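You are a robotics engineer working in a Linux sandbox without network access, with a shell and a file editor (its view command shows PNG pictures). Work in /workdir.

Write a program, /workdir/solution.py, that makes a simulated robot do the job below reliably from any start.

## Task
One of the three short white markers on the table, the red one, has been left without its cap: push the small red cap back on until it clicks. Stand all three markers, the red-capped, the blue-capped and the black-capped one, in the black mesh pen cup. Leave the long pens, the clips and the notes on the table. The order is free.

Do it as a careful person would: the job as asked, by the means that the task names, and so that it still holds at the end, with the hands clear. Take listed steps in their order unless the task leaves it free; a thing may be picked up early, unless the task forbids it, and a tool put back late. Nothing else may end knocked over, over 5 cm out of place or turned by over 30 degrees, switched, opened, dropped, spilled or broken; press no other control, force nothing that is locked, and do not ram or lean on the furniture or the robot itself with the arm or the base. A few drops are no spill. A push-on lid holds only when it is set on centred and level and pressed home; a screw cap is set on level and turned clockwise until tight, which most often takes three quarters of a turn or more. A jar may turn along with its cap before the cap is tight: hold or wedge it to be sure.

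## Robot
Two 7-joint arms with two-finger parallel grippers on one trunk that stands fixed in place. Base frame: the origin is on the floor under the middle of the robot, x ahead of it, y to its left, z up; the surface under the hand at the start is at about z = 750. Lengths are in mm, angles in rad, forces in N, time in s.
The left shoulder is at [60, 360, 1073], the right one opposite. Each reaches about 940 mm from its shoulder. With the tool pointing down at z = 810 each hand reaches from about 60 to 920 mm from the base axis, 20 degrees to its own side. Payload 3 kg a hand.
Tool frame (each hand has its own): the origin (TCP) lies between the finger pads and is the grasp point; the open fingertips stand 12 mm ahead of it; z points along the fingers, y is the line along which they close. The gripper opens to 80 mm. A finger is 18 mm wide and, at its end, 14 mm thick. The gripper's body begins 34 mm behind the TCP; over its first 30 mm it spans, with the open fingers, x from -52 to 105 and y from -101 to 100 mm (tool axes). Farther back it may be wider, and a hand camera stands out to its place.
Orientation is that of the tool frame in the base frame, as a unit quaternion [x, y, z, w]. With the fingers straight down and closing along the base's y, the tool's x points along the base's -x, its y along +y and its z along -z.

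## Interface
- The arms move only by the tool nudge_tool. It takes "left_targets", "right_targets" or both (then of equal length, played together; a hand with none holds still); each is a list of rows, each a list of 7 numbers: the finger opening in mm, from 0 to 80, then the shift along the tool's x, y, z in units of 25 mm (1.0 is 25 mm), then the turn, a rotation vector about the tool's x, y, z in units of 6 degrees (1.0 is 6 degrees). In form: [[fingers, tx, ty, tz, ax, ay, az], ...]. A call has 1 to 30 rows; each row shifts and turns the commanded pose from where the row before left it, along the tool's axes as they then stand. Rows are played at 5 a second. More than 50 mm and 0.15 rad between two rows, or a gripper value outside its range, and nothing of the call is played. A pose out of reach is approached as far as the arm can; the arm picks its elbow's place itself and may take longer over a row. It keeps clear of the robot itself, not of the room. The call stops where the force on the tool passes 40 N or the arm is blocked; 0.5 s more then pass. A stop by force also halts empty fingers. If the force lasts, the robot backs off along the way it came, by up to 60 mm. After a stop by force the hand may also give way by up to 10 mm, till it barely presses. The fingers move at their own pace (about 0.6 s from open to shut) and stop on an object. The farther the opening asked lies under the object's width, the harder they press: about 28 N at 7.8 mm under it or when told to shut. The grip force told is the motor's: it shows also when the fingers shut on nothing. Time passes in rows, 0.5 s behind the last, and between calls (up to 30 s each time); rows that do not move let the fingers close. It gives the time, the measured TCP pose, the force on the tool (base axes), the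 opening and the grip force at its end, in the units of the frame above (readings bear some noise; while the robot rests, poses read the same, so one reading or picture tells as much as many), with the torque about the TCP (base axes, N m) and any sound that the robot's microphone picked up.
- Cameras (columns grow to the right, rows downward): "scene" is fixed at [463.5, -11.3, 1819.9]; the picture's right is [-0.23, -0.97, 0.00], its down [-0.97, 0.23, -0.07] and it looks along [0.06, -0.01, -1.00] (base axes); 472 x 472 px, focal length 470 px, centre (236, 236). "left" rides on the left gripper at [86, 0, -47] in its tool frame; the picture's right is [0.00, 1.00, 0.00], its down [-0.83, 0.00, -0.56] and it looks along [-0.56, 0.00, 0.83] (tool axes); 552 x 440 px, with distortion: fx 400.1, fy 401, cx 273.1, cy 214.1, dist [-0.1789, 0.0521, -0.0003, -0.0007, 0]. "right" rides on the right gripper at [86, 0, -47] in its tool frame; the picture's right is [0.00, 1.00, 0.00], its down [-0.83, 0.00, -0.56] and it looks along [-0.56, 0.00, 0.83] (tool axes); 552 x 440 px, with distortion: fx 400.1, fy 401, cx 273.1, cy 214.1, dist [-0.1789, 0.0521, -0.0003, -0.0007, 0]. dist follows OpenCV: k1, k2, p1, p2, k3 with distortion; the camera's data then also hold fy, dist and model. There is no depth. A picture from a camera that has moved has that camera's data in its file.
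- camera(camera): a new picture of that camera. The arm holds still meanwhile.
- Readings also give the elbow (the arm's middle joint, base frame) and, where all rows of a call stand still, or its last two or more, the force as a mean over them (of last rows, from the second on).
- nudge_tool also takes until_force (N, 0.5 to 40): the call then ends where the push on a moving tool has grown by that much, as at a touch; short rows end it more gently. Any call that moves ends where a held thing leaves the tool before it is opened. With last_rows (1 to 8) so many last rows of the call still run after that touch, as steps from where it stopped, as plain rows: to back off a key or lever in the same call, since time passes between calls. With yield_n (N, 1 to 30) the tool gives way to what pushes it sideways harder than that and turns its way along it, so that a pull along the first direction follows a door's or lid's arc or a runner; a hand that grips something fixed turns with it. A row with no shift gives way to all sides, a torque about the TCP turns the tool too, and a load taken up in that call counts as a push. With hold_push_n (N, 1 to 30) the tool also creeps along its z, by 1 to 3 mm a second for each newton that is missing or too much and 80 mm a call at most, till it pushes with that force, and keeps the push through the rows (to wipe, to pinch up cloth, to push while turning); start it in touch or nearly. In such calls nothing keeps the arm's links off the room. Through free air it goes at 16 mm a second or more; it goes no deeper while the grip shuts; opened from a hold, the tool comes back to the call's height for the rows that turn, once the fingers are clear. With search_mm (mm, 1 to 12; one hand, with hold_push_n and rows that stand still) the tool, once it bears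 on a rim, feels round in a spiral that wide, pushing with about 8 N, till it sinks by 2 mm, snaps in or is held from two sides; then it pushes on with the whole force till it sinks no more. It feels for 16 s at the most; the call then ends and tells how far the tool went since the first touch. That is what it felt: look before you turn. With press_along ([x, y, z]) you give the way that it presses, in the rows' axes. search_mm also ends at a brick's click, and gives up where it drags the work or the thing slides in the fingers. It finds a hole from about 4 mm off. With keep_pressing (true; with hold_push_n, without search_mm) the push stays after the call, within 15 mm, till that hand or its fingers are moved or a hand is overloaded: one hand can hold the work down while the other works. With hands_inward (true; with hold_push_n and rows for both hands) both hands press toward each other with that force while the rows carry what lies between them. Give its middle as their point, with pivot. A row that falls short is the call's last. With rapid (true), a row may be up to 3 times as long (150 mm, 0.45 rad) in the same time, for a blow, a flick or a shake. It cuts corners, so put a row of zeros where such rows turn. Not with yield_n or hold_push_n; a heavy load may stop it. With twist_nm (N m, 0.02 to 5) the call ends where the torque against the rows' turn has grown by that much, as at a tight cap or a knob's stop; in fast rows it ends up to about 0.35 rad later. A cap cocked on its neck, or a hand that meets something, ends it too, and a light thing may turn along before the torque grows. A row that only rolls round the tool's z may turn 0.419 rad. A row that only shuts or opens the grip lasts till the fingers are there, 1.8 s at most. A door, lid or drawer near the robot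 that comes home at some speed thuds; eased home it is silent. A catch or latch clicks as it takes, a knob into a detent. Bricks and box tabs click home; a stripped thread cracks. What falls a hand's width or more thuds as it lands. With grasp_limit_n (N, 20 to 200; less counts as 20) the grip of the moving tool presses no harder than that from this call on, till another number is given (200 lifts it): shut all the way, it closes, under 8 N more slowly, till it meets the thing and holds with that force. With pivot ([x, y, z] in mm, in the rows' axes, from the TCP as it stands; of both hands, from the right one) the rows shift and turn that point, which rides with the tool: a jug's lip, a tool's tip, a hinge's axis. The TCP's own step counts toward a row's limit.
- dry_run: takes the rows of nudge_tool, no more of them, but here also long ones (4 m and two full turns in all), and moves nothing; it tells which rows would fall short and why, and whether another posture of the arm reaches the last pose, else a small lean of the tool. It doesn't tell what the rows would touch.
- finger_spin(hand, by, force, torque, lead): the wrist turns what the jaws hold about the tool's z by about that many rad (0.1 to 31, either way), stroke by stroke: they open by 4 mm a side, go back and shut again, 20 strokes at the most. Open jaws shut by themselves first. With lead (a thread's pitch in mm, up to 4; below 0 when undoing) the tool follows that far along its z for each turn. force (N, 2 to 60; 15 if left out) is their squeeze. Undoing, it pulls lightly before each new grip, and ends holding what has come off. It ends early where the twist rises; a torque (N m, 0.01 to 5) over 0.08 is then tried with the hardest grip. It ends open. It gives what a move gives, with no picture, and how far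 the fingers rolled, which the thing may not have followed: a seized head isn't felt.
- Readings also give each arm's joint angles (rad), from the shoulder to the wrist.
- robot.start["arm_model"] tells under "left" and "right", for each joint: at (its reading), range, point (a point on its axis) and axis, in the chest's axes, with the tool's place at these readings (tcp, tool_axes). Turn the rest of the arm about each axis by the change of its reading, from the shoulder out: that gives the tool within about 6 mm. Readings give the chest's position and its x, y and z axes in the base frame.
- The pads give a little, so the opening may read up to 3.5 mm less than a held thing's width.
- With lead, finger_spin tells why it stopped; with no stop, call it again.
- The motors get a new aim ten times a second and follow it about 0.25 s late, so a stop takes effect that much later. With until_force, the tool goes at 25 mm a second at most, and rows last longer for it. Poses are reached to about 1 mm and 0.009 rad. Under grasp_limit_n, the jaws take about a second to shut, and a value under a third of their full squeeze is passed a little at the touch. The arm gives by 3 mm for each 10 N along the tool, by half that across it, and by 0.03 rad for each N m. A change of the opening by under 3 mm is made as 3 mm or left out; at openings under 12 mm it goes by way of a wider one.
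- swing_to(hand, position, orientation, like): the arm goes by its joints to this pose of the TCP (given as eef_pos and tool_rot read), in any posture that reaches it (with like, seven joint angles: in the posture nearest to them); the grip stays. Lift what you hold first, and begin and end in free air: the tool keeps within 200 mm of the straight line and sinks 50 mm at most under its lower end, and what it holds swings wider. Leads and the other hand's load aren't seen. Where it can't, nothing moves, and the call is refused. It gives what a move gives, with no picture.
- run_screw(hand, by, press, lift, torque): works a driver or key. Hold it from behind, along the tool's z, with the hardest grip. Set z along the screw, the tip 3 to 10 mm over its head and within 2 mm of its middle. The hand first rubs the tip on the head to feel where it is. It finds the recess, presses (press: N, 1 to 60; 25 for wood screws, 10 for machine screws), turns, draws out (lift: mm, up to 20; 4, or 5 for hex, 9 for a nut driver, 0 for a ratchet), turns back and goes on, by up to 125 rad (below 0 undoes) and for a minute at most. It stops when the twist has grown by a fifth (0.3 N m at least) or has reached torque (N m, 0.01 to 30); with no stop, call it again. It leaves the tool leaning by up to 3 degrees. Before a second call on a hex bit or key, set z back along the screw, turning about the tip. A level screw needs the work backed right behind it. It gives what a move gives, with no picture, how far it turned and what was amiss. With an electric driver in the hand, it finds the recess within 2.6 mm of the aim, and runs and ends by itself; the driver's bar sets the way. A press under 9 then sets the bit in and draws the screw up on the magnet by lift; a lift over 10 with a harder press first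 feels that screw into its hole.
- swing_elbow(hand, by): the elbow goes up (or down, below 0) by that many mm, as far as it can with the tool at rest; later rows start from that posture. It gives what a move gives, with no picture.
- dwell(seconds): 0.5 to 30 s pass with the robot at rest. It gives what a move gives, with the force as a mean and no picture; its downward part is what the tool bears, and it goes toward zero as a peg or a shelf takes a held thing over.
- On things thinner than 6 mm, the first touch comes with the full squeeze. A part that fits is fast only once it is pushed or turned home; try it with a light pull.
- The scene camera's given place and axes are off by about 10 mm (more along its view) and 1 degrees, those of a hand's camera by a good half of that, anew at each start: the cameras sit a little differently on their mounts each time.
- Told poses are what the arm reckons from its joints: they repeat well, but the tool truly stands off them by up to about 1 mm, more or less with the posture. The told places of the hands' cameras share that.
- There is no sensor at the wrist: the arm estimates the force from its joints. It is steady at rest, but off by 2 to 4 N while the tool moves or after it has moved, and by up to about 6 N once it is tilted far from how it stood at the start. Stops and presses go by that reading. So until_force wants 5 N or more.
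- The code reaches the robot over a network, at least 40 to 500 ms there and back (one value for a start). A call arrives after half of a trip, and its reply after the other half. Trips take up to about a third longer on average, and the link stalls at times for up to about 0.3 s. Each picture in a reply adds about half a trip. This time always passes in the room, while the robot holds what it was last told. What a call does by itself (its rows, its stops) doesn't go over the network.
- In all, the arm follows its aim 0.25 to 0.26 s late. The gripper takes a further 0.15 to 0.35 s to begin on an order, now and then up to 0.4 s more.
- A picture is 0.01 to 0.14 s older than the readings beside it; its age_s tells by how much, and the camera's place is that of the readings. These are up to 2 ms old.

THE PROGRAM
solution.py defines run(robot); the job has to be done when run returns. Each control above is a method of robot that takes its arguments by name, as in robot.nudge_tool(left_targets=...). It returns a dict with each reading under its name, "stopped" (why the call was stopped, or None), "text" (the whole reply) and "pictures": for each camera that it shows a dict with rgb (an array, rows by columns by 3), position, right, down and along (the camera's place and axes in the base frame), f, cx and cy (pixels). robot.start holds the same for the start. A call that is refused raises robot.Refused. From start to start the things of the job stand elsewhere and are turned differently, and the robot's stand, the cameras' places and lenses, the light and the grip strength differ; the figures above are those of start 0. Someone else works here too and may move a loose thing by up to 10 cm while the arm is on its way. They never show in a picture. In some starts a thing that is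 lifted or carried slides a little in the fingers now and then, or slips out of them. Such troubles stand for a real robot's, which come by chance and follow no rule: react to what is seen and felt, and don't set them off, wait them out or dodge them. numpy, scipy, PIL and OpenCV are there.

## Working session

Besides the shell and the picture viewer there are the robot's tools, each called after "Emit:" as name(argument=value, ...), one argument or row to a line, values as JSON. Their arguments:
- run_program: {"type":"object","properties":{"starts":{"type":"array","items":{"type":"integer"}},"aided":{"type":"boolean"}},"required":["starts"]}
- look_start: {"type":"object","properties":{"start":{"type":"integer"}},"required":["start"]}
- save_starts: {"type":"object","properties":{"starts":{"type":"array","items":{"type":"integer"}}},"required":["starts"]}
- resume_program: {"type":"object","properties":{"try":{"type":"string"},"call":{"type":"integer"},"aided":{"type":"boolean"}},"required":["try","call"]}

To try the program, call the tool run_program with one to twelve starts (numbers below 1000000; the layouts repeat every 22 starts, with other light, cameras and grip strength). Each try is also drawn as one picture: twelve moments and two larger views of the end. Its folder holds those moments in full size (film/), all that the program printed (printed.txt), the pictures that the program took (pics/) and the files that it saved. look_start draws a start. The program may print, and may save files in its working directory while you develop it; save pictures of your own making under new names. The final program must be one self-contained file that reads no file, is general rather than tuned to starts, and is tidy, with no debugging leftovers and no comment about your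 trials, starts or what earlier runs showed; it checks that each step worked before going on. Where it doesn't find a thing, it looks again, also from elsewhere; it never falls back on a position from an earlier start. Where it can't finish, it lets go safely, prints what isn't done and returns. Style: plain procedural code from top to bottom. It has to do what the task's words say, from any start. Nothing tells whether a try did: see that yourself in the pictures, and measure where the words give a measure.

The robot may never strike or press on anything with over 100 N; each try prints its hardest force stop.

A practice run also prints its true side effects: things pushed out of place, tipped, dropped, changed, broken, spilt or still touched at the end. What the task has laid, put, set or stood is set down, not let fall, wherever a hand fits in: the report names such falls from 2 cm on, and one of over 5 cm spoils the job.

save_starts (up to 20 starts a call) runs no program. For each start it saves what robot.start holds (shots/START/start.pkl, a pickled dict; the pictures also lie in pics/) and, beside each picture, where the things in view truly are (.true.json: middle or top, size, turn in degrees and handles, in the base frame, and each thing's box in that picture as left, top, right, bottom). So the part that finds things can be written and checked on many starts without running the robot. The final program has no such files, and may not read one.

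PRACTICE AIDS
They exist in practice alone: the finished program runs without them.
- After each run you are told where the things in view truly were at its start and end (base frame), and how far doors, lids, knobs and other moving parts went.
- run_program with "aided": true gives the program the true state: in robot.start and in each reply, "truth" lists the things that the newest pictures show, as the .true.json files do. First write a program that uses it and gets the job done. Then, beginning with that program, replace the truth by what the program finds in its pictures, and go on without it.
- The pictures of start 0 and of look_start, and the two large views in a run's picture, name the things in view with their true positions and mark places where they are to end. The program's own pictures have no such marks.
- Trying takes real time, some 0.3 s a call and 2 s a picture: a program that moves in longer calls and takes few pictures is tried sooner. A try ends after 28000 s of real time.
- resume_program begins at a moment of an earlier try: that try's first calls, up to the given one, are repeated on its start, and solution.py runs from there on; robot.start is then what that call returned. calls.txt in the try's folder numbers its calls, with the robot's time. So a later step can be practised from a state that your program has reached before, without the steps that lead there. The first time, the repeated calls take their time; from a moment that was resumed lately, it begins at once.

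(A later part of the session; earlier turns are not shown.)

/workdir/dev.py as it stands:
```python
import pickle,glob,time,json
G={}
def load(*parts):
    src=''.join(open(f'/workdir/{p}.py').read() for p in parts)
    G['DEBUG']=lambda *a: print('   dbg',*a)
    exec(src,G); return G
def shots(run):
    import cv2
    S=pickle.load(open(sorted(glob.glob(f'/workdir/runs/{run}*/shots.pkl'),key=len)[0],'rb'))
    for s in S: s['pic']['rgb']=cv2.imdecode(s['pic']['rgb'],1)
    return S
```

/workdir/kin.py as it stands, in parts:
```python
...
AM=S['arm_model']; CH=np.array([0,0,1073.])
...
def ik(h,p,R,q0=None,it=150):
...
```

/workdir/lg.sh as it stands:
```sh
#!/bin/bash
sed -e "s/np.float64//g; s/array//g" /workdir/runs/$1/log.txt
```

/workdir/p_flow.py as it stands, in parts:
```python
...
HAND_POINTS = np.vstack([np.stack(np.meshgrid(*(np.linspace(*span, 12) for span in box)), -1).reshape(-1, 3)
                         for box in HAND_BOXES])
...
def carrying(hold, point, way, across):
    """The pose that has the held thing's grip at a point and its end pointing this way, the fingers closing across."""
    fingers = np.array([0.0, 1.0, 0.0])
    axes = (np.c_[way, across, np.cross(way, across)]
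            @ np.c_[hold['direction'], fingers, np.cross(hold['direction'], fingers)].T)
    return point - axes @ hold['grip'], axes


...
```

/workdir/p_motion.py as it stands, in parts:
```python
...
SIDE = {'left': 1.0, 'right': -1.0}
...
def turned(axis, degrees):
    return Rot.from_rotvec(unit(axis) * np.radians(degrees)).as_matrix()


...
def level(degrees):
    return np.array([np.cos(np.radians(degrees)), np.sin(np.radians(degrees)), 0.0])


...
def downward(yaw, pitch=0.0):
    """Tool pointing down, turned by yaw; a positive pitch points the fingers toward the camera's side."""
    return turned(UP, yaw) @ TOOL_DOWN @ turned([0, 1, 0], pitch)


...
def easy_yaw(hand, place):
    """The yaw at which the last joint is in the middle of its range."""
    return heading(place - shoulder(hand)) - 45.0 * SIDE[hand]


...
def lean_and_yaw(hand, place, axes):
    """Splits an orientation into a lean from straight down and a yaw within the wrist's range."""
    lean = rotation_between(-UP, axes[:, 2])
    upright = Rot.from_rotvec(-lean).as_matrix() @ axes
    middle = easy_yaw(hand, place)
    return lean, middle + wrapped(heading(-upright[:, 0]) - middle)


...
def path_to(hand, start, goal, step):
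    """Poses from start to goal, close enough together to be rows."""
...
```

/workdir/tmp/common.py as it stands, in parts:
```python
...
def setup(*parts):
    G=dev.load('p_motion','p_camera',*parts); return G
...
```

```bash
cd /workdir && ls runs && for d in runs/01[0-5]*; do r=$(basename $d); [ -f $d/log.txt ] && ./lg.sh $r | awk -v r=$r '/held \{/{h=$0} /^[0-9]/{if ($0 ~ /close_on/ ) t0=$1} /left the tool|lost its hold/{print r, "since", t0, substr($0,1,170)}'; done
```

```text
002_start0
003_start0
004_start0
005_start0
006_start0
007_start1
007_start11
007_start14
007_start7
008_start11
008_start14
009_start11
009_start14
010_start1
011_start0
011_start11
011_start14
012_start11
012_start14
012_start29
012_start33
012_start36
012_start44
013_start23
013_start51
013_start55
013_start58
015_start45
015_start66
015_start73
015_start77
015_start80
012_start11 since 230.0 236.1 meet<push_cap_on l [497.2  72.6 899.4] e [  40.7 -145.2  -36.5] 77.6 F [0.1, 0.9, -0.8] w [(0.0, 27.3), (8.7, 36.8)] q7 0.253 thud stopped in row 9 (left hand): the
012_start11 since 230.0     !!! setback stopped in row 9 (left hand): the held thing left the tool; the commanded pose is now the measured one
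012_start11 since 313.4 335.2 put_down<clear_hands l [481.2 198.2 962.9] e [-14.   40.6  77.9] 125.5 F [1.9, 2.9, 2.7] w [(0.0, 28.5), (8.7, 36.9)] q7 -1.751 thud stopped in row 6 (left hand): t
012_start29 since 252.3 260.0 meet<push_cap_on l [459.1 152.8 918.8] e [  1.9 -64.3 -16.2] 35.2 F [-1.6, 0.1, 1.2] w [(0.0, 24.9), (8.8, 34.3)] q7 -0.862 thud stopped in row 16 (left hand): the 
012_start29 since 252.3     !!! setback stopped in row 16 (left hand): the held thing left the tool; the commanded pose is now the measured one
012_start33 since 236.3 245.5 meet<push_cap_on l [457.6 217.2 935.7] e [ 0.5 -0.6 -0. ] 0.4 F [0.4, 1.0, 0.6] w [(0.0, 23.0), (8.9, 32.3)] q7 -0.649 thud, thud stopped in row 22 (left hand): the
012_start33 since 236.3     !!! setback stopped in row 22 (left hand): the held thing left the tool; the commanded pose is now the measured one
013_start23 since 238.7 240.1 meet<push_cap_on l [506.8 -16.1 889.5] e [  25.6 -103.1  -45.7] 98.0 F [1.0, 0.7, -1.3] w [(0.0, 34.3), (8.9, 45.3)] q7 -0.682 thud stopped in row 5 (left hand): th
013_start23 since 238.7     !!! setback stopped in row 5 (left hand): the held thing left the tool; the commanded pose is now the measured one
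015_start45 since 49.7     !!! setback the held thing left the tool (injected)
015_start66 since 234.9     !!! setback the held thing left the tool (injected)
015_start66 since 373.5 389.0 clear_hands<recover l [475.2 123.6 975.6] e [-0.1 -0.8 -0.4] 0.0 F [0.1, -0.9, 0.1] w [(0.0, 24.7), (9.9, 33.3)] q7 -0.525 thud stopped in row 3 (left hand): the he
015_start66 since 471.4 476.0 meet<push_cap_on l [539.  120.9 936. ] e [ 15.3  30.4 -26.7] 50.0 F [0.3, -2.0, -0.2] w [(0.0, 25.6), (9.9, 33.3)] q7 -0.977 thud stopped in row 19 (left hand): the
015_start66 since 471.4     !!! setback stopped in row 19 (left hand): the held thing left the tool; the commanded pose is now the measured one
015_start73 since 144.8     !!! setback the held thing left the tool (injected)
015_start77 since 247.6     !!! setback the held thing left the tool (injected)
015_start77 since 247.6 275.6 put_down<clear_hands l [490.  159.8 891.4] e [  0.2  -0.3 104.5] 0.8 F [-0.6, -0.3, 1.5] w [(0.0, 23.6), (26.0, 0.0)] q7 -0.642 thud stopped in row 12 (left hand): 
015_start77 since 456.7 458.7 meet<push_cap_on l [490.9 151.7 906.4] e [-10.7 105.4 -94.6] 96.6 F [0.0, -0.2, 0.2] w [(0.0, 24.8), (8.9, 32.0)] q7 -1.381 thud stopped in row 7 (left hand): the h
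015_start77 since 456.7     !!! setback stopped in row 7 (left hand): the held thing left the tool; the commanded pose is now the measured one
015_start77 since 535.7 541.1 meet<push_cap_on l [483.2  39.8 969.9] e [ -6.2  -2.  -10.7] 16.1 F [-0.9, -1.1, 0.4] w [(0.0, 24.7), (8.7, 32.2)] q7 -1.948 thud stopped in row 25 (left hand): the
015_start77 since 535.7     !!! setback stopped in row 25 (left hand): the held thing left the tool; the commanded pose is now the measured one
015_start80 since 253.3     !!! setback the held thing left the tool (injected)
```

View /workdir/start0/pics/000_scene.png

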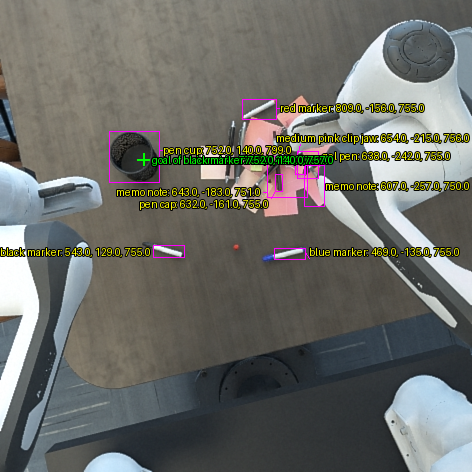

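```bash
cd /workdir && cat > tmp/drops.py <<'E'
import re,glob,os
for d in sorted(glob.glob('runs/01*')):
    f=d+'/log.txt'
    if not os.path.exists(f): continue
    L=open(f).read().replace('np.float64','').split('\n')
    for i,l in enumerate(L):
        if re.match(r'^\d',l) and ('thud' in l) :
            pos=re.search(r' [lr] \[([^\]]*)\]',l).group(1)
            caps=[]
            for m in L[i+1:]:
                if m.startswith('  shot') and 'scene' in m:
                    caps=re.findall(r"\('(?:red cap|[^']*cap[^']*)', (\[[^\]]*\]), ([^,]*), ([^)]*)\)",m); 
                    cup=re.findall(r"\('pen cup', (\[[^\]]*\])",m)
                    break
            print(d[5:],l.split()[0],l.split()[1][:12],pos,'->',caps,cup)
E
python3 tmp/drops.py; ./lg.sh 015_start77 | grep "^  shot" | head -5 | cut -c1-400
```

```text
012_start11 236.1 meet<push_ca 497.2  72.6 899.4 -> [] ['[902, 219, 799]']
012_start11 335.2 put_down<cle 481.2 198.2 962.9 -> [('[573, 345, 755]', '140.0', '90')] ['[902, 219, 799]']
012_start29 260.0 meet<push_ca 459.1 152.8 918.8 -> [('[465, 152, 755]', '106.0', '90')] ['[781, 132, 799]']
012_start33 245.5 meet<push_ca 457.6 217.2 935.7 -> [] ['[901, 222, 799]']
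013_start23 240.1 meet<push_ca 506.8 -16.1 889.5 -> [('[691, 299, 833]', '-167.0', '24')] ['[722, 291, 799]']
015_start45 93.3 hover_over_c 684.5 261.1 976.8 -> [('[606, 300, 755]', '59.0', '90'), ('[470, -95, 755]', '0.0', '90')] ['[723, 290, 799]']
015_start66 239.6 r  676.6 -236.7  885.1 -> [] ['[752, 140, 799]']
015_start66 389.0 clear_hands< 475.2 123.6 975.6 -> [('[567, 176, 755]', '-43.0', '90')] ['[752, 140, 799]']
015_start66 476.0 meet<push_ca 539.  120.9 936.  -> [('[513, 119, 755]', '27.0', '90')] ['[752, 140, 799]']
015_start77 275.6 put_down<cle 490.  159.8 891.4 -> [('[425, 134, 763]', '-105.0', '180')] ['[902, 219, 799]']
015_start77 458.7 meet<push_ca 490.9 151.7 906.4 -> [] ['[902, 219, 799]']
015_start77 541.1 meet<push_ca 483.2  39.8 969.9 -> [] ['[902, 219, 799]']
015_start77 542.0 set_fingers< 483.2  39.8 969.9 -> [] ['[902, 219, 799]']
015_start80 300.5 hover_over_c 516.6  39.5 962.6 -> [('[435, 92, 755]', '-135.0', '90')] ['[672, 29, 799]']
  shot 0 left calibrate [('red', [809, -106, 755], 15.0, 90), ('pen cup', [902, 219, 799], -52.0, 0), ('blue', [469, -85, 755], 0.0, 90), ('black', [543, 179, 755], -30.0, 90)]
  shot 1 right calibrate [('red', [809, -106, 755], 15.0, 90), ('pen cup', [902, 219, 799], -52.0, 0), ('blue', [469, -85, 755], 0.0, 90), ('black', [543, 179, 755], -30.0, 90), ('cap', [563, 213, 755], -30.0, 90)]
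  shot 2 scene survey [('red', [809, -106, 755], 15.0, 90), ('pen cup', [902, 219, 799], -52.0, 0), ('blue', [469, -85, 755], 0.0, 90), ('black', [543, 179, 755], -30.0, 90), ('cap', [563, 213, 755], -30.0, 90)]
  shot 3 left hover_over_cup<search_cup [('red', [809, -106, 755], 15.0, 90), ('pen cup', [902, 219, 799], -52.0, 0), ('blue', [469, -85, 755], 0.0, 90), ('black', [543, 179, 755], -30.0, 90), ('cap', [563, 213, 755], -30.0, 90)]
  shot 4 right search_marker [('red', [809, -106, 755], 15.0, 90), ('pen cup', [902, 219, 799], -52.0, 0), ('blue', [469, -85, 755], 0.0, 90), ('black', [543, 179, 755], -30.0, 90), ('cap', [563, 213, 755], -30.0, 90), ('cap', [510, 19, 763], -90.0, 0), ('cap', [470, -45, 755], 0.0, 90)]
```

```bash
cd /workdir && cat kin.py | head -80; ls tmp; ls shots | head -30; cat tmp/common.py; cat tmp/m1.py
```

```text
import numpy as np, pickle
from scipy.spatial.transform import Rotation as Rot
S=pickle.load(open('shots/0/start.pkl','rb'))
AM=S['arm_model']; CH=np.array([0,0,1073.])
def fk(h,q):
    m=AM[h]; R=np.eye(3); t=np.zeros(3); P=[];A=[]
    for i in range(7):
        p=np.array(m['point'][i]); a=np.array(m['axis'][i]); a=a/np.linalg.norm(a)
        P.append(R@p+t+CH); A.append(R@a)
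        Ri=Rot.from_rotvec(a*(q[i]-m['at'][i])).as_matrix()
        t=t+R@(p-Ri@p); R=R@Ri
    return R@np.array(m['tcp'])+t+CH, R@np.array(m['tool_axes']).T, np.array(P), np.array(A)
def ik(h,p,R,q0=None,it=150):
    m=AM[h]; lo,hi=np.array(m['range']).T; q=np.array(m['at'] if q0 is None else q0,float); qr=np.array([0,0.2,0,1.8,0,1.2,-0.7])
    for k in range(it):
        x,Rx,P,A=fk(h,q)
        e=np.r_[(p-x)/300,Rot.from_matrix(R@Rx.T).as_rotvec()]
        J=np.vstack([np.cross(A,x-P).T/300,A.T])
        n=np.linalg.norm(e); e=e*min(1,0.2/max(n,1e-9))
        Ji=J.T@np.linalg.inv(J@J.T+1e-4*np.eye(6))
        g=-(q-(lo+hi)/2)/((hi-lo)/2); g=g**3
        q=np.clip(q+Ji@e+0.1*(np.eye(7)-Ji@J)@g*(k<it-10),lo,hi)
    return q,n,np.minimum(q-lo,hi-q)
a.png
b.png
cal.py
common.py
drops.py
m.png
m0.png
m1.png
m1.py
m12.png
m18.png
m6.png
ma.png
noise.py
p_marker_old.py
pc.py
srch.py
t_cal.py
t_cal2.py
t_cap.py
t_cup.py
t_cup2.py
t_cup3.py
t_fit.py
t_fit2.py
t_fit3.py
t_fit4.py
t_hand.py
t_ik.py
t_ik2.py
t_ik3.py
t_in.py
t_marker.py
t_marker2.py
t_moved.py
t_prof.py
t_red.py
t_scene.py
t_strip.py
t_strip2.py
0
1
10
11
12
13
14
15
16
17
18
19
2
3
4
5
51
6
7
8
9
import sys; sys.path.insert(0,'/workdir')
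import dev, pickle, json, time, numpy as np, cv2
np.set_printoptions(precision=1,suppress=True,linewidth=200)
def setup(*parts):
    G=dev.load('p_motion','p_camera',*parts); return G
def mounts(G,run,start,S):
    s=pickle.load(open(f'/workdir/shots/{start}/start.pkl','rb')); M={}
    for h in ('left','right'):
        pads=[x for x in S if x['tag']=='pads' and x['cam']==h][0]
        m0=G['told_mount'](s,h)
        M[h]=G['fit_mount']([(s['pictures'][h],80.),(pads['pic'],24.)],m0)
    return M
def cam_of(G,x,M):
    if x['cam']=='scene': return G['camera_from'](x['pic'],*G['told_camera'](x['pic']))
    return G['hand_camera'](x['pic'],x['told'][x['cam']],M[x['cam']])
def cam2(G,x,masked=True):
    if x['cam']=='scene': return G['camera_from'](x['pic'],*G['told_camera'](x['pic']))
    h=x['cam']; st={'told mount':x['told_mount'],'mount':x['mount'],'pose':{}}
    G['take_picture']=lambda s,n:x['pic']
    c=G['look'](st,h,masked); x['pose']=st['pose'][h]; return c
def true_of(x,name):
    return next((t for t in (x['true'] or []) if t[0]==name),None)
import sys; sys.path.insert(0,'/workdir')
import dev, cv2, numpy as np
run=sys.argv[1]; S=dev.shots(run)
idx=[int(a) for a in sys.argv[4:]]
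if not idx: print([(i,s['cam'][0],s['tag']) for i,s in enumerate(S)]); sys.exit()
cols=int(sys.argv[2]); sc=float(sys.argv[3])
ims=[]
for i in idx:
    im=cv2.resize(np.ascontiguousarray(S[i]['pic']['rgb'][...,::-1]),(int(552*sc),int(440*sc)),interpolation=cv2.INTER_AREA)
    cv2.putText(im,f"{i} {S[i]['cam']} {S[i]['tag']}",(3,14),0,0.5,(0,255,255),1); ims.append(im)
while len(ims)%cols: ims.append(np.zeros_like(ims[0]))
cv2.imwrite('/workdir/tmp/m.png',np.vstack([np.hstack(ims[i:i+cols]) for i in range(0,len(ims),cols)]))
```

```bash
cd /workdir && python3 - <<'E'
import re,glob,os
for d in sorted(glob.glob('runs/01[1-5]*')):
    f=d+'/log.txt'
    if not os.path.exists(f): continue
    for l in open(f).read().replace('np.float64','').split('\n'):
        m=re.search(r"w \[\(([\d.]+), ([\d.]+)\), \(([\d.]+), ([\d.]+)\)\]",l)
        if m:
            v=list(map(float,m.groups()))
            if (5<v[0]<13 and v[1]<15) or (5<v[2]<13 and v[3]<15): print(d[5:],l[:60],v)
E
for r in runs/01[235]*; do echo $r $(./lg.sh $(basename $r) | grep -o "slide .*" | paste -s); done; cat tmp/t_hand.py | head -40
```

```text
013_start23 317.6 close_on<pick_up_cap l [507.3 -52.2 794.3] e [-0.2  0. [10.7, 0.4, 8.9, 44.8]
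runs/012_start11 slide 0.5 slide -1.0 slide -0.75
runs/012_start14 slide 1.25 slide 1.25 slide 0.5
runs/012_start29 slide -0.25 slide 1.25 slide 0.0
runs/012_start33 slide 0.25 slide -0.25 slide -1.25
runs/012_start36 slide 2.5 slide 0.25 slide 1.5
runs/012_start44 slide -0.25 slide -1.0 slide 0.75
runs/013_start23 slide -0.75 slide -1.25 slide -0.5
runs/013_start51 slide 5.5 slide 5.0 slide 5.5
runs/013_start55 slide -0.25 slide -0.5 slide -2.5
runs/013_start58 slide 1.25 slide 0.0 slide -0.25
runs/015_start45 slide 0.5 slide 0.75 slide -0.25
runs/015_start66 slide -0.25 slide -1.5
runs/015_start73 slide 0.0 slide 0.25 slide -0.25
runs/015_start77 slide -0.75 slide -0.25
runs/015_start80 slide -2.5 slide -2.5 slide -4.25 slide -3.0
from common import *
G=setup('p_marker','p_cap'); globals().update(G); G['DEBUG']=lambda *a:None
rows=[]
for st in (1,7,11,14):
    S=dev.shots(f'007_start{st}'); M=mounts(G,0,st,S); ims=[]
    for x in S:
        if x['tag'] in('meet red marker','near red marker'):
            h=x['cam']; pA,RA=x['told']['right']; p,R=x['told'][h]
            cam=camera_from(x['pic'],p+R@M[h][0],R@M[h][1])
            m=RA@np.array([np.cos(np.radians(15)),0,np.sin(np.radians(15))]); rear=pA+RA@[0,0,10.5]-28*m
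            c,seen=sample(cam,grid(rear,m,np.arange(120,50,-0.25),R[:,1],np.arange(-16,16,0.25)))
            r=np.clip(redness(c),0,1)*255
            ims.append(np.hstack([c*seen[...,None],np.repeat(r[...,None],3,2)]))
    while len(ims)<4: ims.append(ims[0]*0)
    rows.append(np.hstack(ims))
cv2.imwrite('/workdir/tmp/m.png',np.vstack(rows)[...,::-1])
```

```bash
cd /workdir && for r in runs/01[235]*; do echo "== $r"; ./lg.sh $(basename $r) | grep "^    fits\|^    cap " | cut -c1-230 | awk 'NR>8' | head -12; done 2>/dev/null | head -70
```

```text
== runs/012_start11
    fits [('-180/-1', 4.58, (0.2)), ('63/0', 0.45, (-0.7)), ('63/0', 0.45, (-0.7)), ('-118/0', 0.76, (-0.7)), ('-117/0', 0.76, (-0.7))]
    cap {'middle': ([483. ,  45. , 755.5]), 'mouth': ([0.5, 0.9, 0. ]), 'error': (0.44925547504685226)}
    fits [('-180/-1', 3.57, (0.6)), ('63/0', 0.43, (-0.5)), ('63/0', 0.43, (-0.5)), ('63/0', 0.43, (-0.5)), ('-117/0', 0.75, (-0.5)), ('-117/0', 0.75, (-0.5)), ('-117/0', 0.75, (-0.5))]
    cap {'middle': ([483.7,  44.8, 755.5]), 'mouth': ([0.5, 0.9, 0. ]), 'error': (0.4256597093988846)}
    fits [('62/0', 0.21, (-0.2))]
    cap {'middle': ([484.3,  43.8, 755.5]), 'mouth': ([0.5, 0.9, 0. ]), 'error': (0.20855527136453475)}
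    fits [('62/0', 0.25, (-0.4))]
    cap {'middle': ([484.7,  44.3, 755.5]), 'mouth': ([0.5, 0.9, 0. ]), 'error': (0.245794299343578)}
    fits [('-180/-1', 3.77, (0.6)), ('52/0', 0.37, (-0.6)), ('52/0', 0.37, (-0.6)), ('-129/0', 0.58, (-0.6)), ('-129/0', 0.58, (-0.6))]
    cap {'middle': ([572. , 344.6, 755.5]), 'mouth': ([0.6, 0.8, 0. ]), 'error': (0.373105186392915)}
    fits [('-180/-1', 4.03, (0.7)), ('51/0', 0.4, (-0.5)), ('51/0', 0.4, (-0.5)), ('51/0', 0.4, (-0.5)), ('-129/0', 0.7, (-0.5)), ('-129/0', 0.7, (-0.5)), ('-129/0', 0.7, (-0.5))]
    cap {'middle': ([572.9, 344.7, 755.5]), 'mouth': ([0.6, 0.8, 0. ]), 'error': (0.3987181389733483)}
== runs/012_start14
== runs/012_start29
    fits [('-180/-1', 2.68, (1.7)), ('14/0', 0.78, (-0.4)), ('91/0', 4.79, (-0.3)), ('-166/0', 0.4, (-0.4)), ('-87/0', 4.85, (-0.3))]
    cap {'middle': ([465.2, 151.6, 755.5]), 'mouth': ([-1. , -0.2,  0. ]), 'error': (0.3987808490603559)}
    fits [('-180/-1', 3.67, (1.4)), ('15/0', 0.86, (-0.3)), ('17/0', 0.83, (-0.3)), ('-166/0', 0.44, (-0.3)), ('-166/0', 0.44, (-0.3)), ('-164/0', 0.43, (-0.3)), ('15/0', 0.86, (-0.3))]
    cap {'middle': ([465.1, 152.5, 755.5]), 'mouth': ([-1. , -0.3,  0. ]), 'error': (0.43475490298897296)}
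    fits [('-164/0', 0.3, (-0.3))]
    cap {'middle': ([466.4, 151.1, 755.5]), 'mouth': ([-1. , -0.3,  0. ]), 'error': (0.30299773751035397)}
    fits [('-164/0', 0.3, (-0.4))]
    cap {'middle': ([465.8, 151.1, 755.5]), 'mouth': ([-1. , -0.3,  0. ]), 'error': (0.3016148813265386)}
    fits [('-180/-1', 1.33, (1.7)), ('-24/0', 0.61, (-0.4)), ('155/0', 0.25, (-0.4)), ('155/0', 0.25, (-0.4)), ('-24/0', 0.61, (-0.4))]
    cap {'middle': ([489.3, 158.4, 755.5]), 'mouth': ([-0.9,  0.4,  0. ]), 'error': (0.2454244013160715)}
    fits [('-180/-1', 3.37, (1.3)), ('-24/0', 0.78, (-0.4)), ('69/0', 5.02, (-0.3)), ('155/0', 0.39, (-0.3)), ('155/0', 0.39, (-0.3)), ('-111/0', 5.03, (-0.4)), ('-24/0', 0.78, (-0.4))]
    cap {'middle': ([489.4, 159.4, 755.5]), 'mouth': ([-0.9,  0.4,  0. ]), 'error': (0.390626923367941)}
== runs/012_start33
    fits [('-180/-1', 0.97, (0.7)), ('-37/0', 0.69, (-0.6)), ('143/0', 0.36, (-0.5)), ('143/0', 0.36, (-0.5)), ('-37/0', 0.69, (-0.6))]
    cap {'middle': ([489.9,  59.5, 755.5]), 'mouth': ([-0.8,  0.6,  0. ]), 'error': (0.36259218428352175)}
    fits [('-180/-1', 3.44, (0.6)), ('-36/0', 0.79, (-0.5)), ('75/0', 4.96, (-0.4)), ('144/0', 0.43, (-0.5)), ('144/0', 0.43, (-0.5)), ('-36/0', 0.79, (-0.5)), ('-36/0', 0.79, (-0.5))]
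    cap {'middle': ([491.1,  60.2, 755.5]), 'mouth': ([-0.8,  0.6,  0. ]), 'error': (0.4341141134709421)}
    fits [('143/0', 0.27, (-0.4))]
    cap {'middle': ([490.2,  60.1, 755.5]), 'mouth': ([-0.8,  0.6,  0. ]), 'error': (0.27258500951455483)}
    fits [('143/0', 0.31, (-0.5))]
    cap {'middle': ([489.8,  60.8, 755.5]), 'mouth': ([-0.8,  0.6,  0. ]), 'error': (0.30912240524294354)}
== runs/012_start36
== runs/012_start44
== runs/013_start23
    fits [('-180/-1', 2.43, (1.8)), ('8/0', 4.87, (-0.2)), ('98/0', 0.32, (-0.3)), ('-171/0', 4.85, (-0.2)), ('-83/0', 0.71, (-0.3))]
    cap {'middle': ([506.6, -50.2, 755.5]), 'mouth': ([-0.1,  1. ,  0. ]), 'error': (0.32344600771940857)}
    fits [('-180/-1', 2.74, (1.5)), ('7/0', 5.07, (-0.2)), ('97/0', 0.3, (-0.3)), ('97/0', 0.3, (-0.3)), ('-172/0', 5.08, (-0.2)), ('-83/0', 0.71, (-0.3)), ('-83/0', 0.71, (-0.3))]
    cap {'middle': ([506.6, -49.5, 755.5]), 'mouth': ([-0.1,  1. ,  0. ]), 'error': (0.3020976815075472)}
    fits [('98/0', 0.2, (-0.3))]
    cap {'middle': ([506.2, -49.5, 755.5]), 'mouth': ([-0.1,  1. ,  0. ]), 'error': (0.2046037833785669)}
    fits [('98/0', 0.23, (-0.4))]
    cap {'middle': ([506.6, -48. , 755.5]), 'mouth': ([-0.1,  1. ,  0. ]), 'error': (0.23475757779142106)}
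== runs/013_start51
== runs/013_start55
== runs/013_start58
== runs/015_start45
== runs/015_start66
    fits [('-180/-1', 0.23, (-0.3)), ('-40/0', 1.25, (-1.9)), ('134/0', 1.31, (-1.8)), ('140/0', 1.21, (-1.8)), ('-46/0', 1.35, (-1.9))]
    cap {'middle': ([509.9, -30.4, 763. ]), 'mouth': ([-0., -0., -1.]), 'error': (0.23483283614277906)}
    fits [('-180/-1', 0.26, (-0.3)), ('6/0', 3.91, (-1.7)), ('71/0', 3.1, (-1.7)), ('126/0', 3.08, (-1.7)), ('-174/0', 3.91, (-1.7)), ('-109/0', 3.1, (-1.8)), ('-54/0', 3.08, (-1.8))]
    cap {'middle': ([510.3, -30.7, 763. ]), 'mouth': ([-0., -0., -1.]), 'error': (0.25614984717582606)}
    fits [('-180/-1', 0.16, (-0.2))]
    cap {'middle': ([510.7, -31.3, 763. ]), 'mouth': ([-0., -0., -1.]), 'error': (0.159014585895155)}
    fits [('-180/-1', 0.25, (-0.4))]
    cap {'middle': ([510.6, -30.2, 763. ]), 'mouth': ([-0., -0., -1.]), 'error': (0.25261914705862587)}
    fits [('-180/-1', 4.2, (0.6)), ('49/0', 0.82, (-0.8)), ('49/0', 0.82, (-0.8)), ('-132/0', 0.4, (-0.8)), ('-132/0', 0.4, (-0.8))]
    cap {'middle': ([565.8, 176.1, 755.5]), 'mouth': ([-0.7, -0.7,  0. ]), 'error': (0.4011162915234947)}
    fits [('-180/-1', 3.87, (0.9)), ('49/0', 0.91, (-0.4)), ('49/0', 0.91, (-0.4)), ('49/0', 0.91, (-0.4)), ('-132/0', 0.57, (-0.4)), ('-132/0', 0.57, (-0.4)), ('-57/0', 5.23, (-0.5))]
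    cap {'middle': ([566.5, 175.5, 755.5]), 'mouth': ([-0.7, -0.7,  0. ]), 'error': (0.5709708750411553)}
== runs/015_start73
== runs/015_start77
    fits [('-180/-1', 0.74, (-0.5)), ('-35/0', 0.84, (-1.1)), ('145/0', 1.08, (-1.0)), ('151/0', 1.19, (-1.0)), ('-35/0', 0.84, (-1.1))]
    cap {'middle': ([424.3, 133.3, 763. ]), 'mouth': ([-0., -0., -1.]), 'error': (0.7418962750086884)}
    fits [('-180/-1', 0.69, (-0.3)), ('1/0', 3.89, (-1.1)), ('72/0', 3.54, (-1.1)), ('127/0', 3.08, (-1.2)), ('-179/0', 3.88, (-1.1)), ('-108/0', 3.55, (-1.2)), ('-52/0', 3.09, (-1.3))]
    cap {'middle': ([423.8, 133.4, 763. ]), 'mouth': ([-0., -0., -1.]), 'error': (0.690109593208937)}
```

```bash
cd /workdir
python3 - <<'E'
import json,glob,numpy as np
for s in range(20):
    f=glob.glob(f'shots/{s}/pics/*scene*.true.json')[0]; T=json.load(open(f))
    T=T if isinstance(T,list) else T.get('things',T)
    if s==0:
        for t in T: print({k:v for k,v in t.items() if k in('name','centre','size','yaw','tilt')})
    print(s,[(t['name'][:5],[round(v) for v in t['centre'][:2]]) for t in T if t['name'] in('pen cup','red marker')])
E
cat > tmp/t_ik4.py <<'E'
from common import *
import kin
G=setup('p_marker','p_cap','p_flow'); globals().update(G)
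print(np.array(kin.AM['left']['range']).T)
d=np.array([np.cos(np.radians(18)),0,np.sin(np.radians(18))])
hr={'grip':np.array([0,0,8.]),'direction':d,'ahead':62.}; hl=dict(hr,ahead=15.)
for cap in ([470,50,825.],[430,100,825.],[520,0,825.]):
  for hd,s in ((0,1),(180,-1),(135,-1),(45,1),(90,1),(90,-1)):
    way=level(hd); across=level(hd-90); cap=np.array(cap)
    R=carrying(hr,cap-62*way,way,turned(way,55*s)@across); L=carrying(hl,cap+15*way,-way,-turned(way,-55*s)@across)
    out=[]
    for h,(p,A) in (('right',R),('left',L)):
        lean,yaw=lean_and_yaw(h,p,A)
        q=None
        p0=p+[0,0,100]; 
        for pp,AA in path_to(h,(np.array([400,430*SIDE[h],1000.]),downward(0)),(p0,A),40)+[(p,A)]:
            q,n,m=kin.ik(h,pp,AA,q,it=30)
        low=(p+HAND_POINTS@A.T)[:,2].min()-750
        out.append(f"{h[0]} z{A[:,2].round(2)} tw {yaw-easy_yaw(h,p):.0f} n {n:.3f} marg {m.min():.2f}@{m.argmin()+1} low {low:.0f}")
    print(cap,hd,s,' | '.join(out))
E
cd tmp && python3 - <<'E'
import os; os.chdir('/workdir'); import sys; sys.path.insert(0,'tmp'); exec(open('tmp/t_ik4.py').read())
E
```

```text
{'name': 'red marker', 'centre': [809.0, -156.0, 755.0], 'size': [10.0, 10.0, 91.0], 'yaw': 15.0, 'tilt': 90}
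{'name': 'pen cup', 'centre': [752.0, 140.0, 799.0], 'size': [90.0, 90.0, 97.0], 'yaw': -77.0, 'tilt': 0}
{'name': 'blue marker', 'centre': [469.0, -135.0, 755.0], 'size': [10.0, 10.0, 91.0], 'yaw': 0.0, 'tilt': 90}
{'name': 'black marker', 'centre': [543.0, 129.0, 755.0], 'size': [10.0, 10.0, 91.0], 'yaw': -30.0, 'tilt': 90}
{'name': 'black pen button', 'centre': [689.0, -180.0, 767.0]}
{'name': 'gel pen', 'centre': [638.0, -242.0, 755.0], 'size': [15.0, 11.0, 135.0], 'yaw': 113.0, 'tilt': 90}
{'name': 'medium pink clip jaw', 'centre': [654.0, -215.0, 756.0]}
{'name': 'medium binder clip', 'centre': [653.0, -216.0, 753.0], 'size': [17.0, 25.0, 7.0], 'yaw': 58.0, 'tilt': 3}
{'name': 'upper medium pink clip handle', 'centre': [666.0, -196.0, 754.0]}
{'name': 'black pen button', 'centre': [572.0, -272.0, 756.0]}
{'name': 'memo note', 'centre': [607.0, -257.0, 750.0]}
{'name': 'black pen refill', 'centre': [700.0, -218.0, 756.0]}
{'name': 'lower medium pink clip handle', 'centre': [666.0, -196.0, 752.0]}
{'name': 'pen cap', 'centre': [632.0, -161.0, 755.0], 'size': [13.0, 11.0, 40.0], 'yaw': 82.0, 'tilt': 90}
{'name': 'black pen refill', 'centre': [686.0, -181.0, 755.0]}
{'name': 'memo note', 'centre': [643.0, -183.0, 751.0]}
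0 [('red m', [809, -156]), ('pen c', [752, 140])]
1 [('red m', [809, -156]), ('pen c', [723, 290])]
2 [('red m', [759, -156]), ('pen c', [748, 170])]
3 [('red m', [759, -205]), ('pen c', [681, 186])]
4 [('red m', [759, -156]), ('pen c', [775, 173])]
5 [('red m', [809, -156]), ('pen c', [825, 201])]
6 [('red m', [809, -156]), ('pen c', [693, 261])]
7 [('red m', [759, -105]), ('pen c', [781, 132])]
8 [('red m', [809, -206]), ('pen c', [704, 47])]
9 [('red m', [809, -156]), ('pen c', [675, 159])]
10 [('red m', [809, -205]), ('pen c', [722, 129])]
11 [('red m', [809, -106]), ('pen c', [902, 219])]
12 [('red m', [759, -156]), ('pen c', [649, 291])]
13 [('red m', [809, -106]), ('pen c', [732, 302])]
14 [('red m', [809, -205]), ('pen c', [672, 29])]
15 [('red m', [809, -156]), ('pen c', [703, 211])]
16 [('red m', [809, -156]), ('pen c', [617, 338])]
17 [('red m', [759, -106]), ('pen c', [856, 64])]
18 [('red m', [809, -156]), ('pen c', [908, 255])]
19 [('red m', [809, -156]), ('pen c', [755, 113])]
[[-2.9 -1.7 -2.9  0.1 -2.9 -0.6 -3.6]
 [ 2.9  1.7  2.9  3.   2.9  3.1  2.1]]
[470.  50. 825.] 0 1 r z[ 0.3  0.8 -0.6] tw 76 n 0.026 marg 0.00@7 low 4 | l z[-0.3 -0.8 -0.6] tw 71 n 0.000 marg 0.84@4 low 4
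[470.  50. 825.] 180 -1 r z[-0.3  0.8 -0.6] tw -76 n 0.000 marg 1.06@2 low 4 | l z[ 0.3 -0.8 -0.6] tw -88 n 0.866 marg 0.00@7 low 4
[470.  50. 825.] 135 -1 r z[ 0.3  0.8 -0.6] tw -119 n 0.000 marg 0.55@5 low 4 | l z[-0.3 -0.8 -0.6] tw -134 n 0.000 marg 0.20@7 low 4
[470.  50. 825.] 45 1 r z[-0.3  0.8 -0.6] tw 126 n 0.012 marg 0.00@7 low 4 | l z[ 0.3 -0.8 -0.6] tw 116 n 0.000 marg 0.58@4 low 4
[470.  50. 825.] 90 1 r z[-0.8  0.3 -0.6] tw 176 n 0.000 marg 0.00@7 low 4 | l z[ 0.8 -0.3 -0.6] tw 161 n 0.021 marg 0.00@5 low 4
[470.  50. 825.] 90 -1 r z[ 0.8  0.3 -0.6] tw -166 n 0.000 marg 0.05@5 low 4 | l z[-0.8 -0.3 -0.6] tw 180 n 0.000 marg 0.44@7 low 4
[430. 100. 825.] 0 1 r z[ 0.3  0.8 -0.6] tw 70 n 0.000 marg 0.02@7 low 4 | l z[-0.3 -0.8 -0.6] tw 69 n 0.000 marg 0.67@4 low 4
[430. 100. 825.] 180 -1 r z[-0.3  0.8 -0.6] tw -82 n 0.000 marg 1.07@2 low 4 | l z[ 0.3 -0.8 -0.6] tw -90 n 0.026 marg 0.00@5 low 4
[430. 100. 825.] 135 -1 r z[ 0.3  0.8 -0.6] tw -125 n 0.000 marg 0.37@5 low 4 | l z[-0.3 -0.8 -0.6] tw -137 n 0.878 marg 0.00@7 low 4
[430. 100. 825.] 45 1 r z[-0.3  0.8 -0.6] tw 119 n 0.751 marg 0.00@7 low 4 | l z[ 0.3 -0.8 -0.6] tw 113 n 0.000 marg 0.40@4 low 4
[430. 100. 825.] 90 1 r z[-0.8  0.3 -0.6] tw 169 n 0.000 marg 0.06@7 low 4 | l z[ 0.8 -0.3 -0.6] tw 159 n 0.080 marg 0.00@5 low 4
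[430. 100. 825.] 90 -1 r z[ 0.8  0.3 -0.6] tw -173 n 0.000 marg 0.20@5 low 4 | l z[-0.8 -0.3 -0.6] tw 177 n 0.000 marg 0.46@7 low 4
[520.   0. 825.] 0 1 r z[ 0.3  0.8 -0.6] tw 84 n 0.069 marg 0.00@7 low 4 | l z[-0.3 -0.8 -0.6] tw 72 n 0.000 marg 1.06@4 low 4
[520.   0. 825.] 180 -1 r z[-0.3  0.8 -0.6] tw -70 n 0.000 marg 1.02@2 low 4 | l z[ 0.3 -0.8 -0.6] tw -87 n 0.004 marg 0.00@7 low 4
[520.   0. 825.] 135 -1 r z[ 0.3  0.8 -0.6] tw -112 n 0.000 marg 0.75@5 low 4 | l z[-0.3 -0.8 -0.6] tw -133 n 0.000 marg 0.31@2 low 4
[520.   0. 825.] 45 1 r z[-0.3  0.8 -0.6] tw 134 n 0.000 marg 0.36@2 low 4 | l z[ 0.3 -0.8 -0.6] tw 117 n 0.000 marg 0.62@5 low 4
[520.   0. 825.] 90 1 r z[-0.8  0.3 -0.6] tw -177 n 0.000 marg 0.43@7 low 4 | l z[ 0.8 -0.3 -0.6] tw 163 n 0.000 marg 0.05@5 low 4
[520.   0. 825.] 90 -1 r z[ 0.8  0.3 -0.6] tw -159 n 0.014 marg 0.00@5 low 4 | l z[-0.8 -0.3 -0.6] tw -179 n 0.010 marg 0.00@7 low 4
```

```bash
cd /workdir && cat > tmp/t_ik4.py <<'E'
import sys; sys.path.insert(0,'tmp')
from common import *
import kin
G=setup('p_marker','p_cap','p_flow'); globals().update(G)
d=np.array([np.cos(np.radians(18)),0,np.sin(np.radians(18))])
hr={'grip':np.array([0,0,8.]),'direction':d,'ahead':62.}; hl=dict(hr,ahead=15.)
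np.set_printoptions(precision=2)
for cap in ([470,50,835.],):
  for hd,s in [(h,1) for h in (-75,-60,-45,-30,-15,0,15,30,45,60)]+[(h,-1) for h in (120,135,150,165,180,195,210,225,240,255)]:
    way=level(hd); across=level(hd-90); cap=np.array(cap)
    R=carrying(hr,cap-62*way,way,turned(way,55*s)@across); L=carrying(hl,cap+15*way,-way,-turned(way,-55*s)@across)
    out=[]
    for h,(p,A) in (('right',R),('left',L)):
        lean,yaw=lean_and_yaw(h,p,A)
        q=None; up=Rot.from_rotvec(-lean).as_matrix()@A
        for pp,AA in path_to(h,(np.array([400,430*SIDE[h],1000.]),downward(0)),(p+[0,0,100],up),40)+path_to(h,(p+[0,0,100],up),(p,A),40):
            q,n,m=kin.ik(h,pp,AA,q,it=16)
        out.append(f"{h[0]} tw {yaw-easy_yaw(h,p):4.0f} n {n:.2f} m {m.min():.2f}@{m.argmin()+1} q{q.round(1)}")
    print(hd,s,' | '.join(out))
E
python3 tmp/t_ik4.py; ./lg.sh 013_start23 | grep "meet<" | cut -c1-150 | tail -12;  grep -n "joint" runs/013_start23/calls.txt | head -3
```

```text
-75 1 r tw    0 n 0.00 m 0.97@4 q[ 1.1  0.5 -0.1  2.1 -1.5  0.8  0.7] | l tw   -2 n 0.00 m 0.86@2 q[ 0.4  0.9  0.2  1.5  0.2  1.8 -1. ]
-60 1 r tw   14 n 0.00 m 0.86@4 q[ 1.2  0.5 -0.2  2.2 -1.9  0.7  0.8] | l tw   13 n 0.00 m 0.93@2 q[ 0.3  0.8  0.2  1.6  0.4  1.6 -0.9]
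-45 1 r tw   29 n 0.00 m 0.56@5 q[ 1.1  0.4 -0.1  2.3 -2.3  0.6  1. ] | l tw   27 n 0.00 m 1.00@2 q[ 0.2  0.7  0.3  1.8  0.5  1.4 -0.8]
-30 1 r tw   44 n 0.41 m 0.00@6 q[ 1.8  0.9 -0.8  2.5  0.  -0.6 -1. ] | l tw   42 n 0.00 m 1.07@2 q[ 0.1  0.7  0.3  1.9  0.7  1.3 -0.7]
-15 1 r tw   60 n 0.63 m 0.00@6 q[ 0.8  0.6  0.   2.6 -0.1 -0.6 -1.8] | l tw   56 n 0.00 m 0.95@4 q[-0.   0.6  0.4  2.1  0.8  1.1 -0.7]
0 1 r tw   76 n 0.32 m 0.00@6 q[-0.3  1.   0.9  2.6 -0.1 -0.6 -2.8] | l tw   71 n 0.00 m 0.81@4 q[-0.1  0.5  0.5  2.2  1.1  0.9 -0.7]
15 1 r tw   93 n 0.83 m 0.00@7 q[ 1.1  0.3 -0.4  2.4  2.2  0.8 -3.6] | l tw   86 n 0.00 m 0.71@4 q[-0.2  0.5  0.6  2.3  1.4  0.7 -0.8]
30 1 r tw  109 n 0.84 m 0.00@7 q[ 0.1  0.4  0.5  2.4  1.7  0.7 -3.6] | l tw  101 n 0.00 m 0.64@4 q[-0.3  0.4  0.7  2.4  1.8  0.6 -1. ]
45 1 r tw  126 n 0.00 m 0.14@7 q[-0.7  1.1  1.2  2.4 -0.1  0.3 -3.5] | l tw  116 n 0.00 m 0.60@5 q[-0.2  0.4  0.7  2.4  2.3  0.5 -1.2]
60 1 r tw  143 n 0.00 m 0.14@7 q[-0.7  1.2  1.2  2.2 -0.2  0.7 -3.5] | l tw  131 n 0.44 m 0.00@6 q[-0.6  1.1  1.   2.7  0.  -0.6  0.7]
120 -1 r tw -134 n 0.40 m 0.00@6 q[-0.3  1.   0.9  2.5 -0.  -0.6  0.9] | l tw -150 n 0.00 m 0.11@7 q[-0.9  1.2  1.2  2.2 -0.3  0.8 -3.5]
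135 -1 r tw -119 n 0.00 m 0.02@6 q[-0.6  1.2  1.2  2.4  0.2 -0.6  0.3] | l tw -134 n 0.00 m 0.08@7 q[-0.9  1.1  1.2  2.4 -0.1  0.5 -3.6]
150 -1 r tw -104 n 0.00 m 0.40@6 q[-0.6  1.2  1.3  2.3  0.9 -0.2 -0.5] | l tw -119 n 0.79 m 0.00@7 q[-0.2  0.4  0.6  2.4  1.4  0.8 -3.6]
165 -1 r tw  -90 n 0.00 m 0.88@2 q[-0.4  0.8  1.   2.1  1.   0.4 -0.5] | l tw -103 n 0.85 m 0.00@7 q[ 0.7  0.3 -0.2  2.5  1.9  0.9 -3.6]
180 -1 r tw  -76 n 0.00 m 0.92@2 q[-0.2  0.8  0.8  2.   0.8  0.7 -0.4] | l tw  -88 n 0.71 m 0.00@7 q[ 1.6  0.5 -1.   2.6  2.3  1.  -3.6]
195 -1 r tw  -62 n 0.00 m 0.87@2 q[-0.   0.9  0.6  1.8  0.6  0.9 -0.4] | l tw  -72 n 0.00 m 0.00@7 q[ 2.2  1.2 -1.2  2.6  2.8  1.2 -3.6]
210 -1 r tw  -49 n 0.00 m 0.79@2 q[ 0.1  0.9  0.6  1.5  0.5  1.2 -0.4] | l tw  -57 n 0.77 m 0.00@6 q[ 0.8  0.6 -0.1  2.8 -0.  -0.6 -1.7]
225 -1 r tw  -35 n 0.00 m 0.69@2 q[ 0.2  1.   0.5  1.3  0.4  1.5 -0.5] | l tw  -42 n 0.00 m 0.17@5 q[ 0.7  0.3  0.1  2.5 -2.7  0.7  1.2]
240 -1 r tw  -22 n 0.00 m 0.56@2 q[ 0.4  1.2  0.4  1.   0.3  1.7 -0.6] | l tw  -26 n 0.00 m 0.57@4 q[ 0.8  0.3 -0.1  2.5 -2.3  0.7  1. ]
255 -1 r tw   -8 n 0.01 m 0.37@2 q[ 0.5  1.4  0.5  0.6  0.1  2.  -0.6] | l tw  -11 n 0.00 m 0.62@4 q[ 0.9  0.3 -0.   2.4 -1.9  0.8  0.9]
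137.1 meet<hand_over r [508.2  -8.8 850.7] e [ 0.9 -0.2  0.7] 0.3 F [-1.4, 0.0, 0.1] w [(44.0, 0.2), (8.9, 45.1)] q7 0.651  
137.9 meet<hand_over l [481.5  87.8 935.8] e [ 0.1 -0.3 -0.4] 0.5 F [-0.4, 1.1, 1.0] w [(44.0, 0.0), (8.9, 44.7)] q7 -0.625  
240.1 meet<push_cap_on l [506.8 -16.1 889.5] e [  25.6 -103.1  -45.7] 98.0 F [1.0, 0.7, -1.3] w [(0.0, 34.3), (8.9, 45.3)] q7 -0.682 thud stopped in r
323.1 meet<push_cap_on l [ 500.9   46.  1000.8] e [-0.1 -0.  -0.5] 0.2 F [-1.5, 2.7, -0.7] w [(9.6, 44.5), (8.9, 44.7)] q7 -2.417  
324.5 meet<push_cap_on r [ 507.7 -209.   927.1] e [0.1 0.7 0.7] 0.3 F [-0.6, -0.9, -0.7] w [(9.6, 45.1), (8.9, 45.4)] q7 1.22  
328.2 meet<push_cap_on r [508.7 -10.7 885.2] e [ 1.1 -1.  -1.2] 0.5 F [0.8, -0.9, 0.5] w [(9.6, 45.0), (8.5, 44.8)] q7 0.599  
329.0 meet<push_cap_on l [ 500.9   45.9 1000.9] e [-0.1 -0.1 -0.4] 0.3 F [-1.3, 1.8, 0.8] w [(9.6, 45.2), (8.5, 44.9)] q7 -2.416  
345.3 meet<hand_over r [ 507.7 -208.1  890.8] e [0.5 0.1 0.3] 0.3 F [-0.3, 1.1, 0.9] w [(43.7, 0.0), (8.5, 45.1)] q7 1.236  
351.4 meet<hand_over l [485.7  80.8 944. ] e [0.6 0.6 0.4] 0.3 F [1.7, -0.1, 0.9] w [(43.7, 0.1), (8.5, 44.9)] q7 -0.81  
352.9 meet<hand_over l [481.1  87.8 936.4] e [-0.3 -0.3  0.2] 0.3 F [-0.3, 1.5, 0.6] w [(43.7, 0.0), (8.5, 44.6)] q7 -0.63  
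355.9 meet<hand_over r [507.   -8.2 849.6] e [-0.2 -0.  -0.9] 0.4 F [0.1, 0.8, -0.1] w [(43.7, 0.0), (8.5, 45.2)] q7 0.735  
356.6 meet<hand_over l [481.2  88.3 936.3] e [-0.2  0.2  0.1] 0.2 F [-0.3, 0.1, 2.0] w [(43.7, 0.1), (8.5, 44.9)] q7 -0.632  
```

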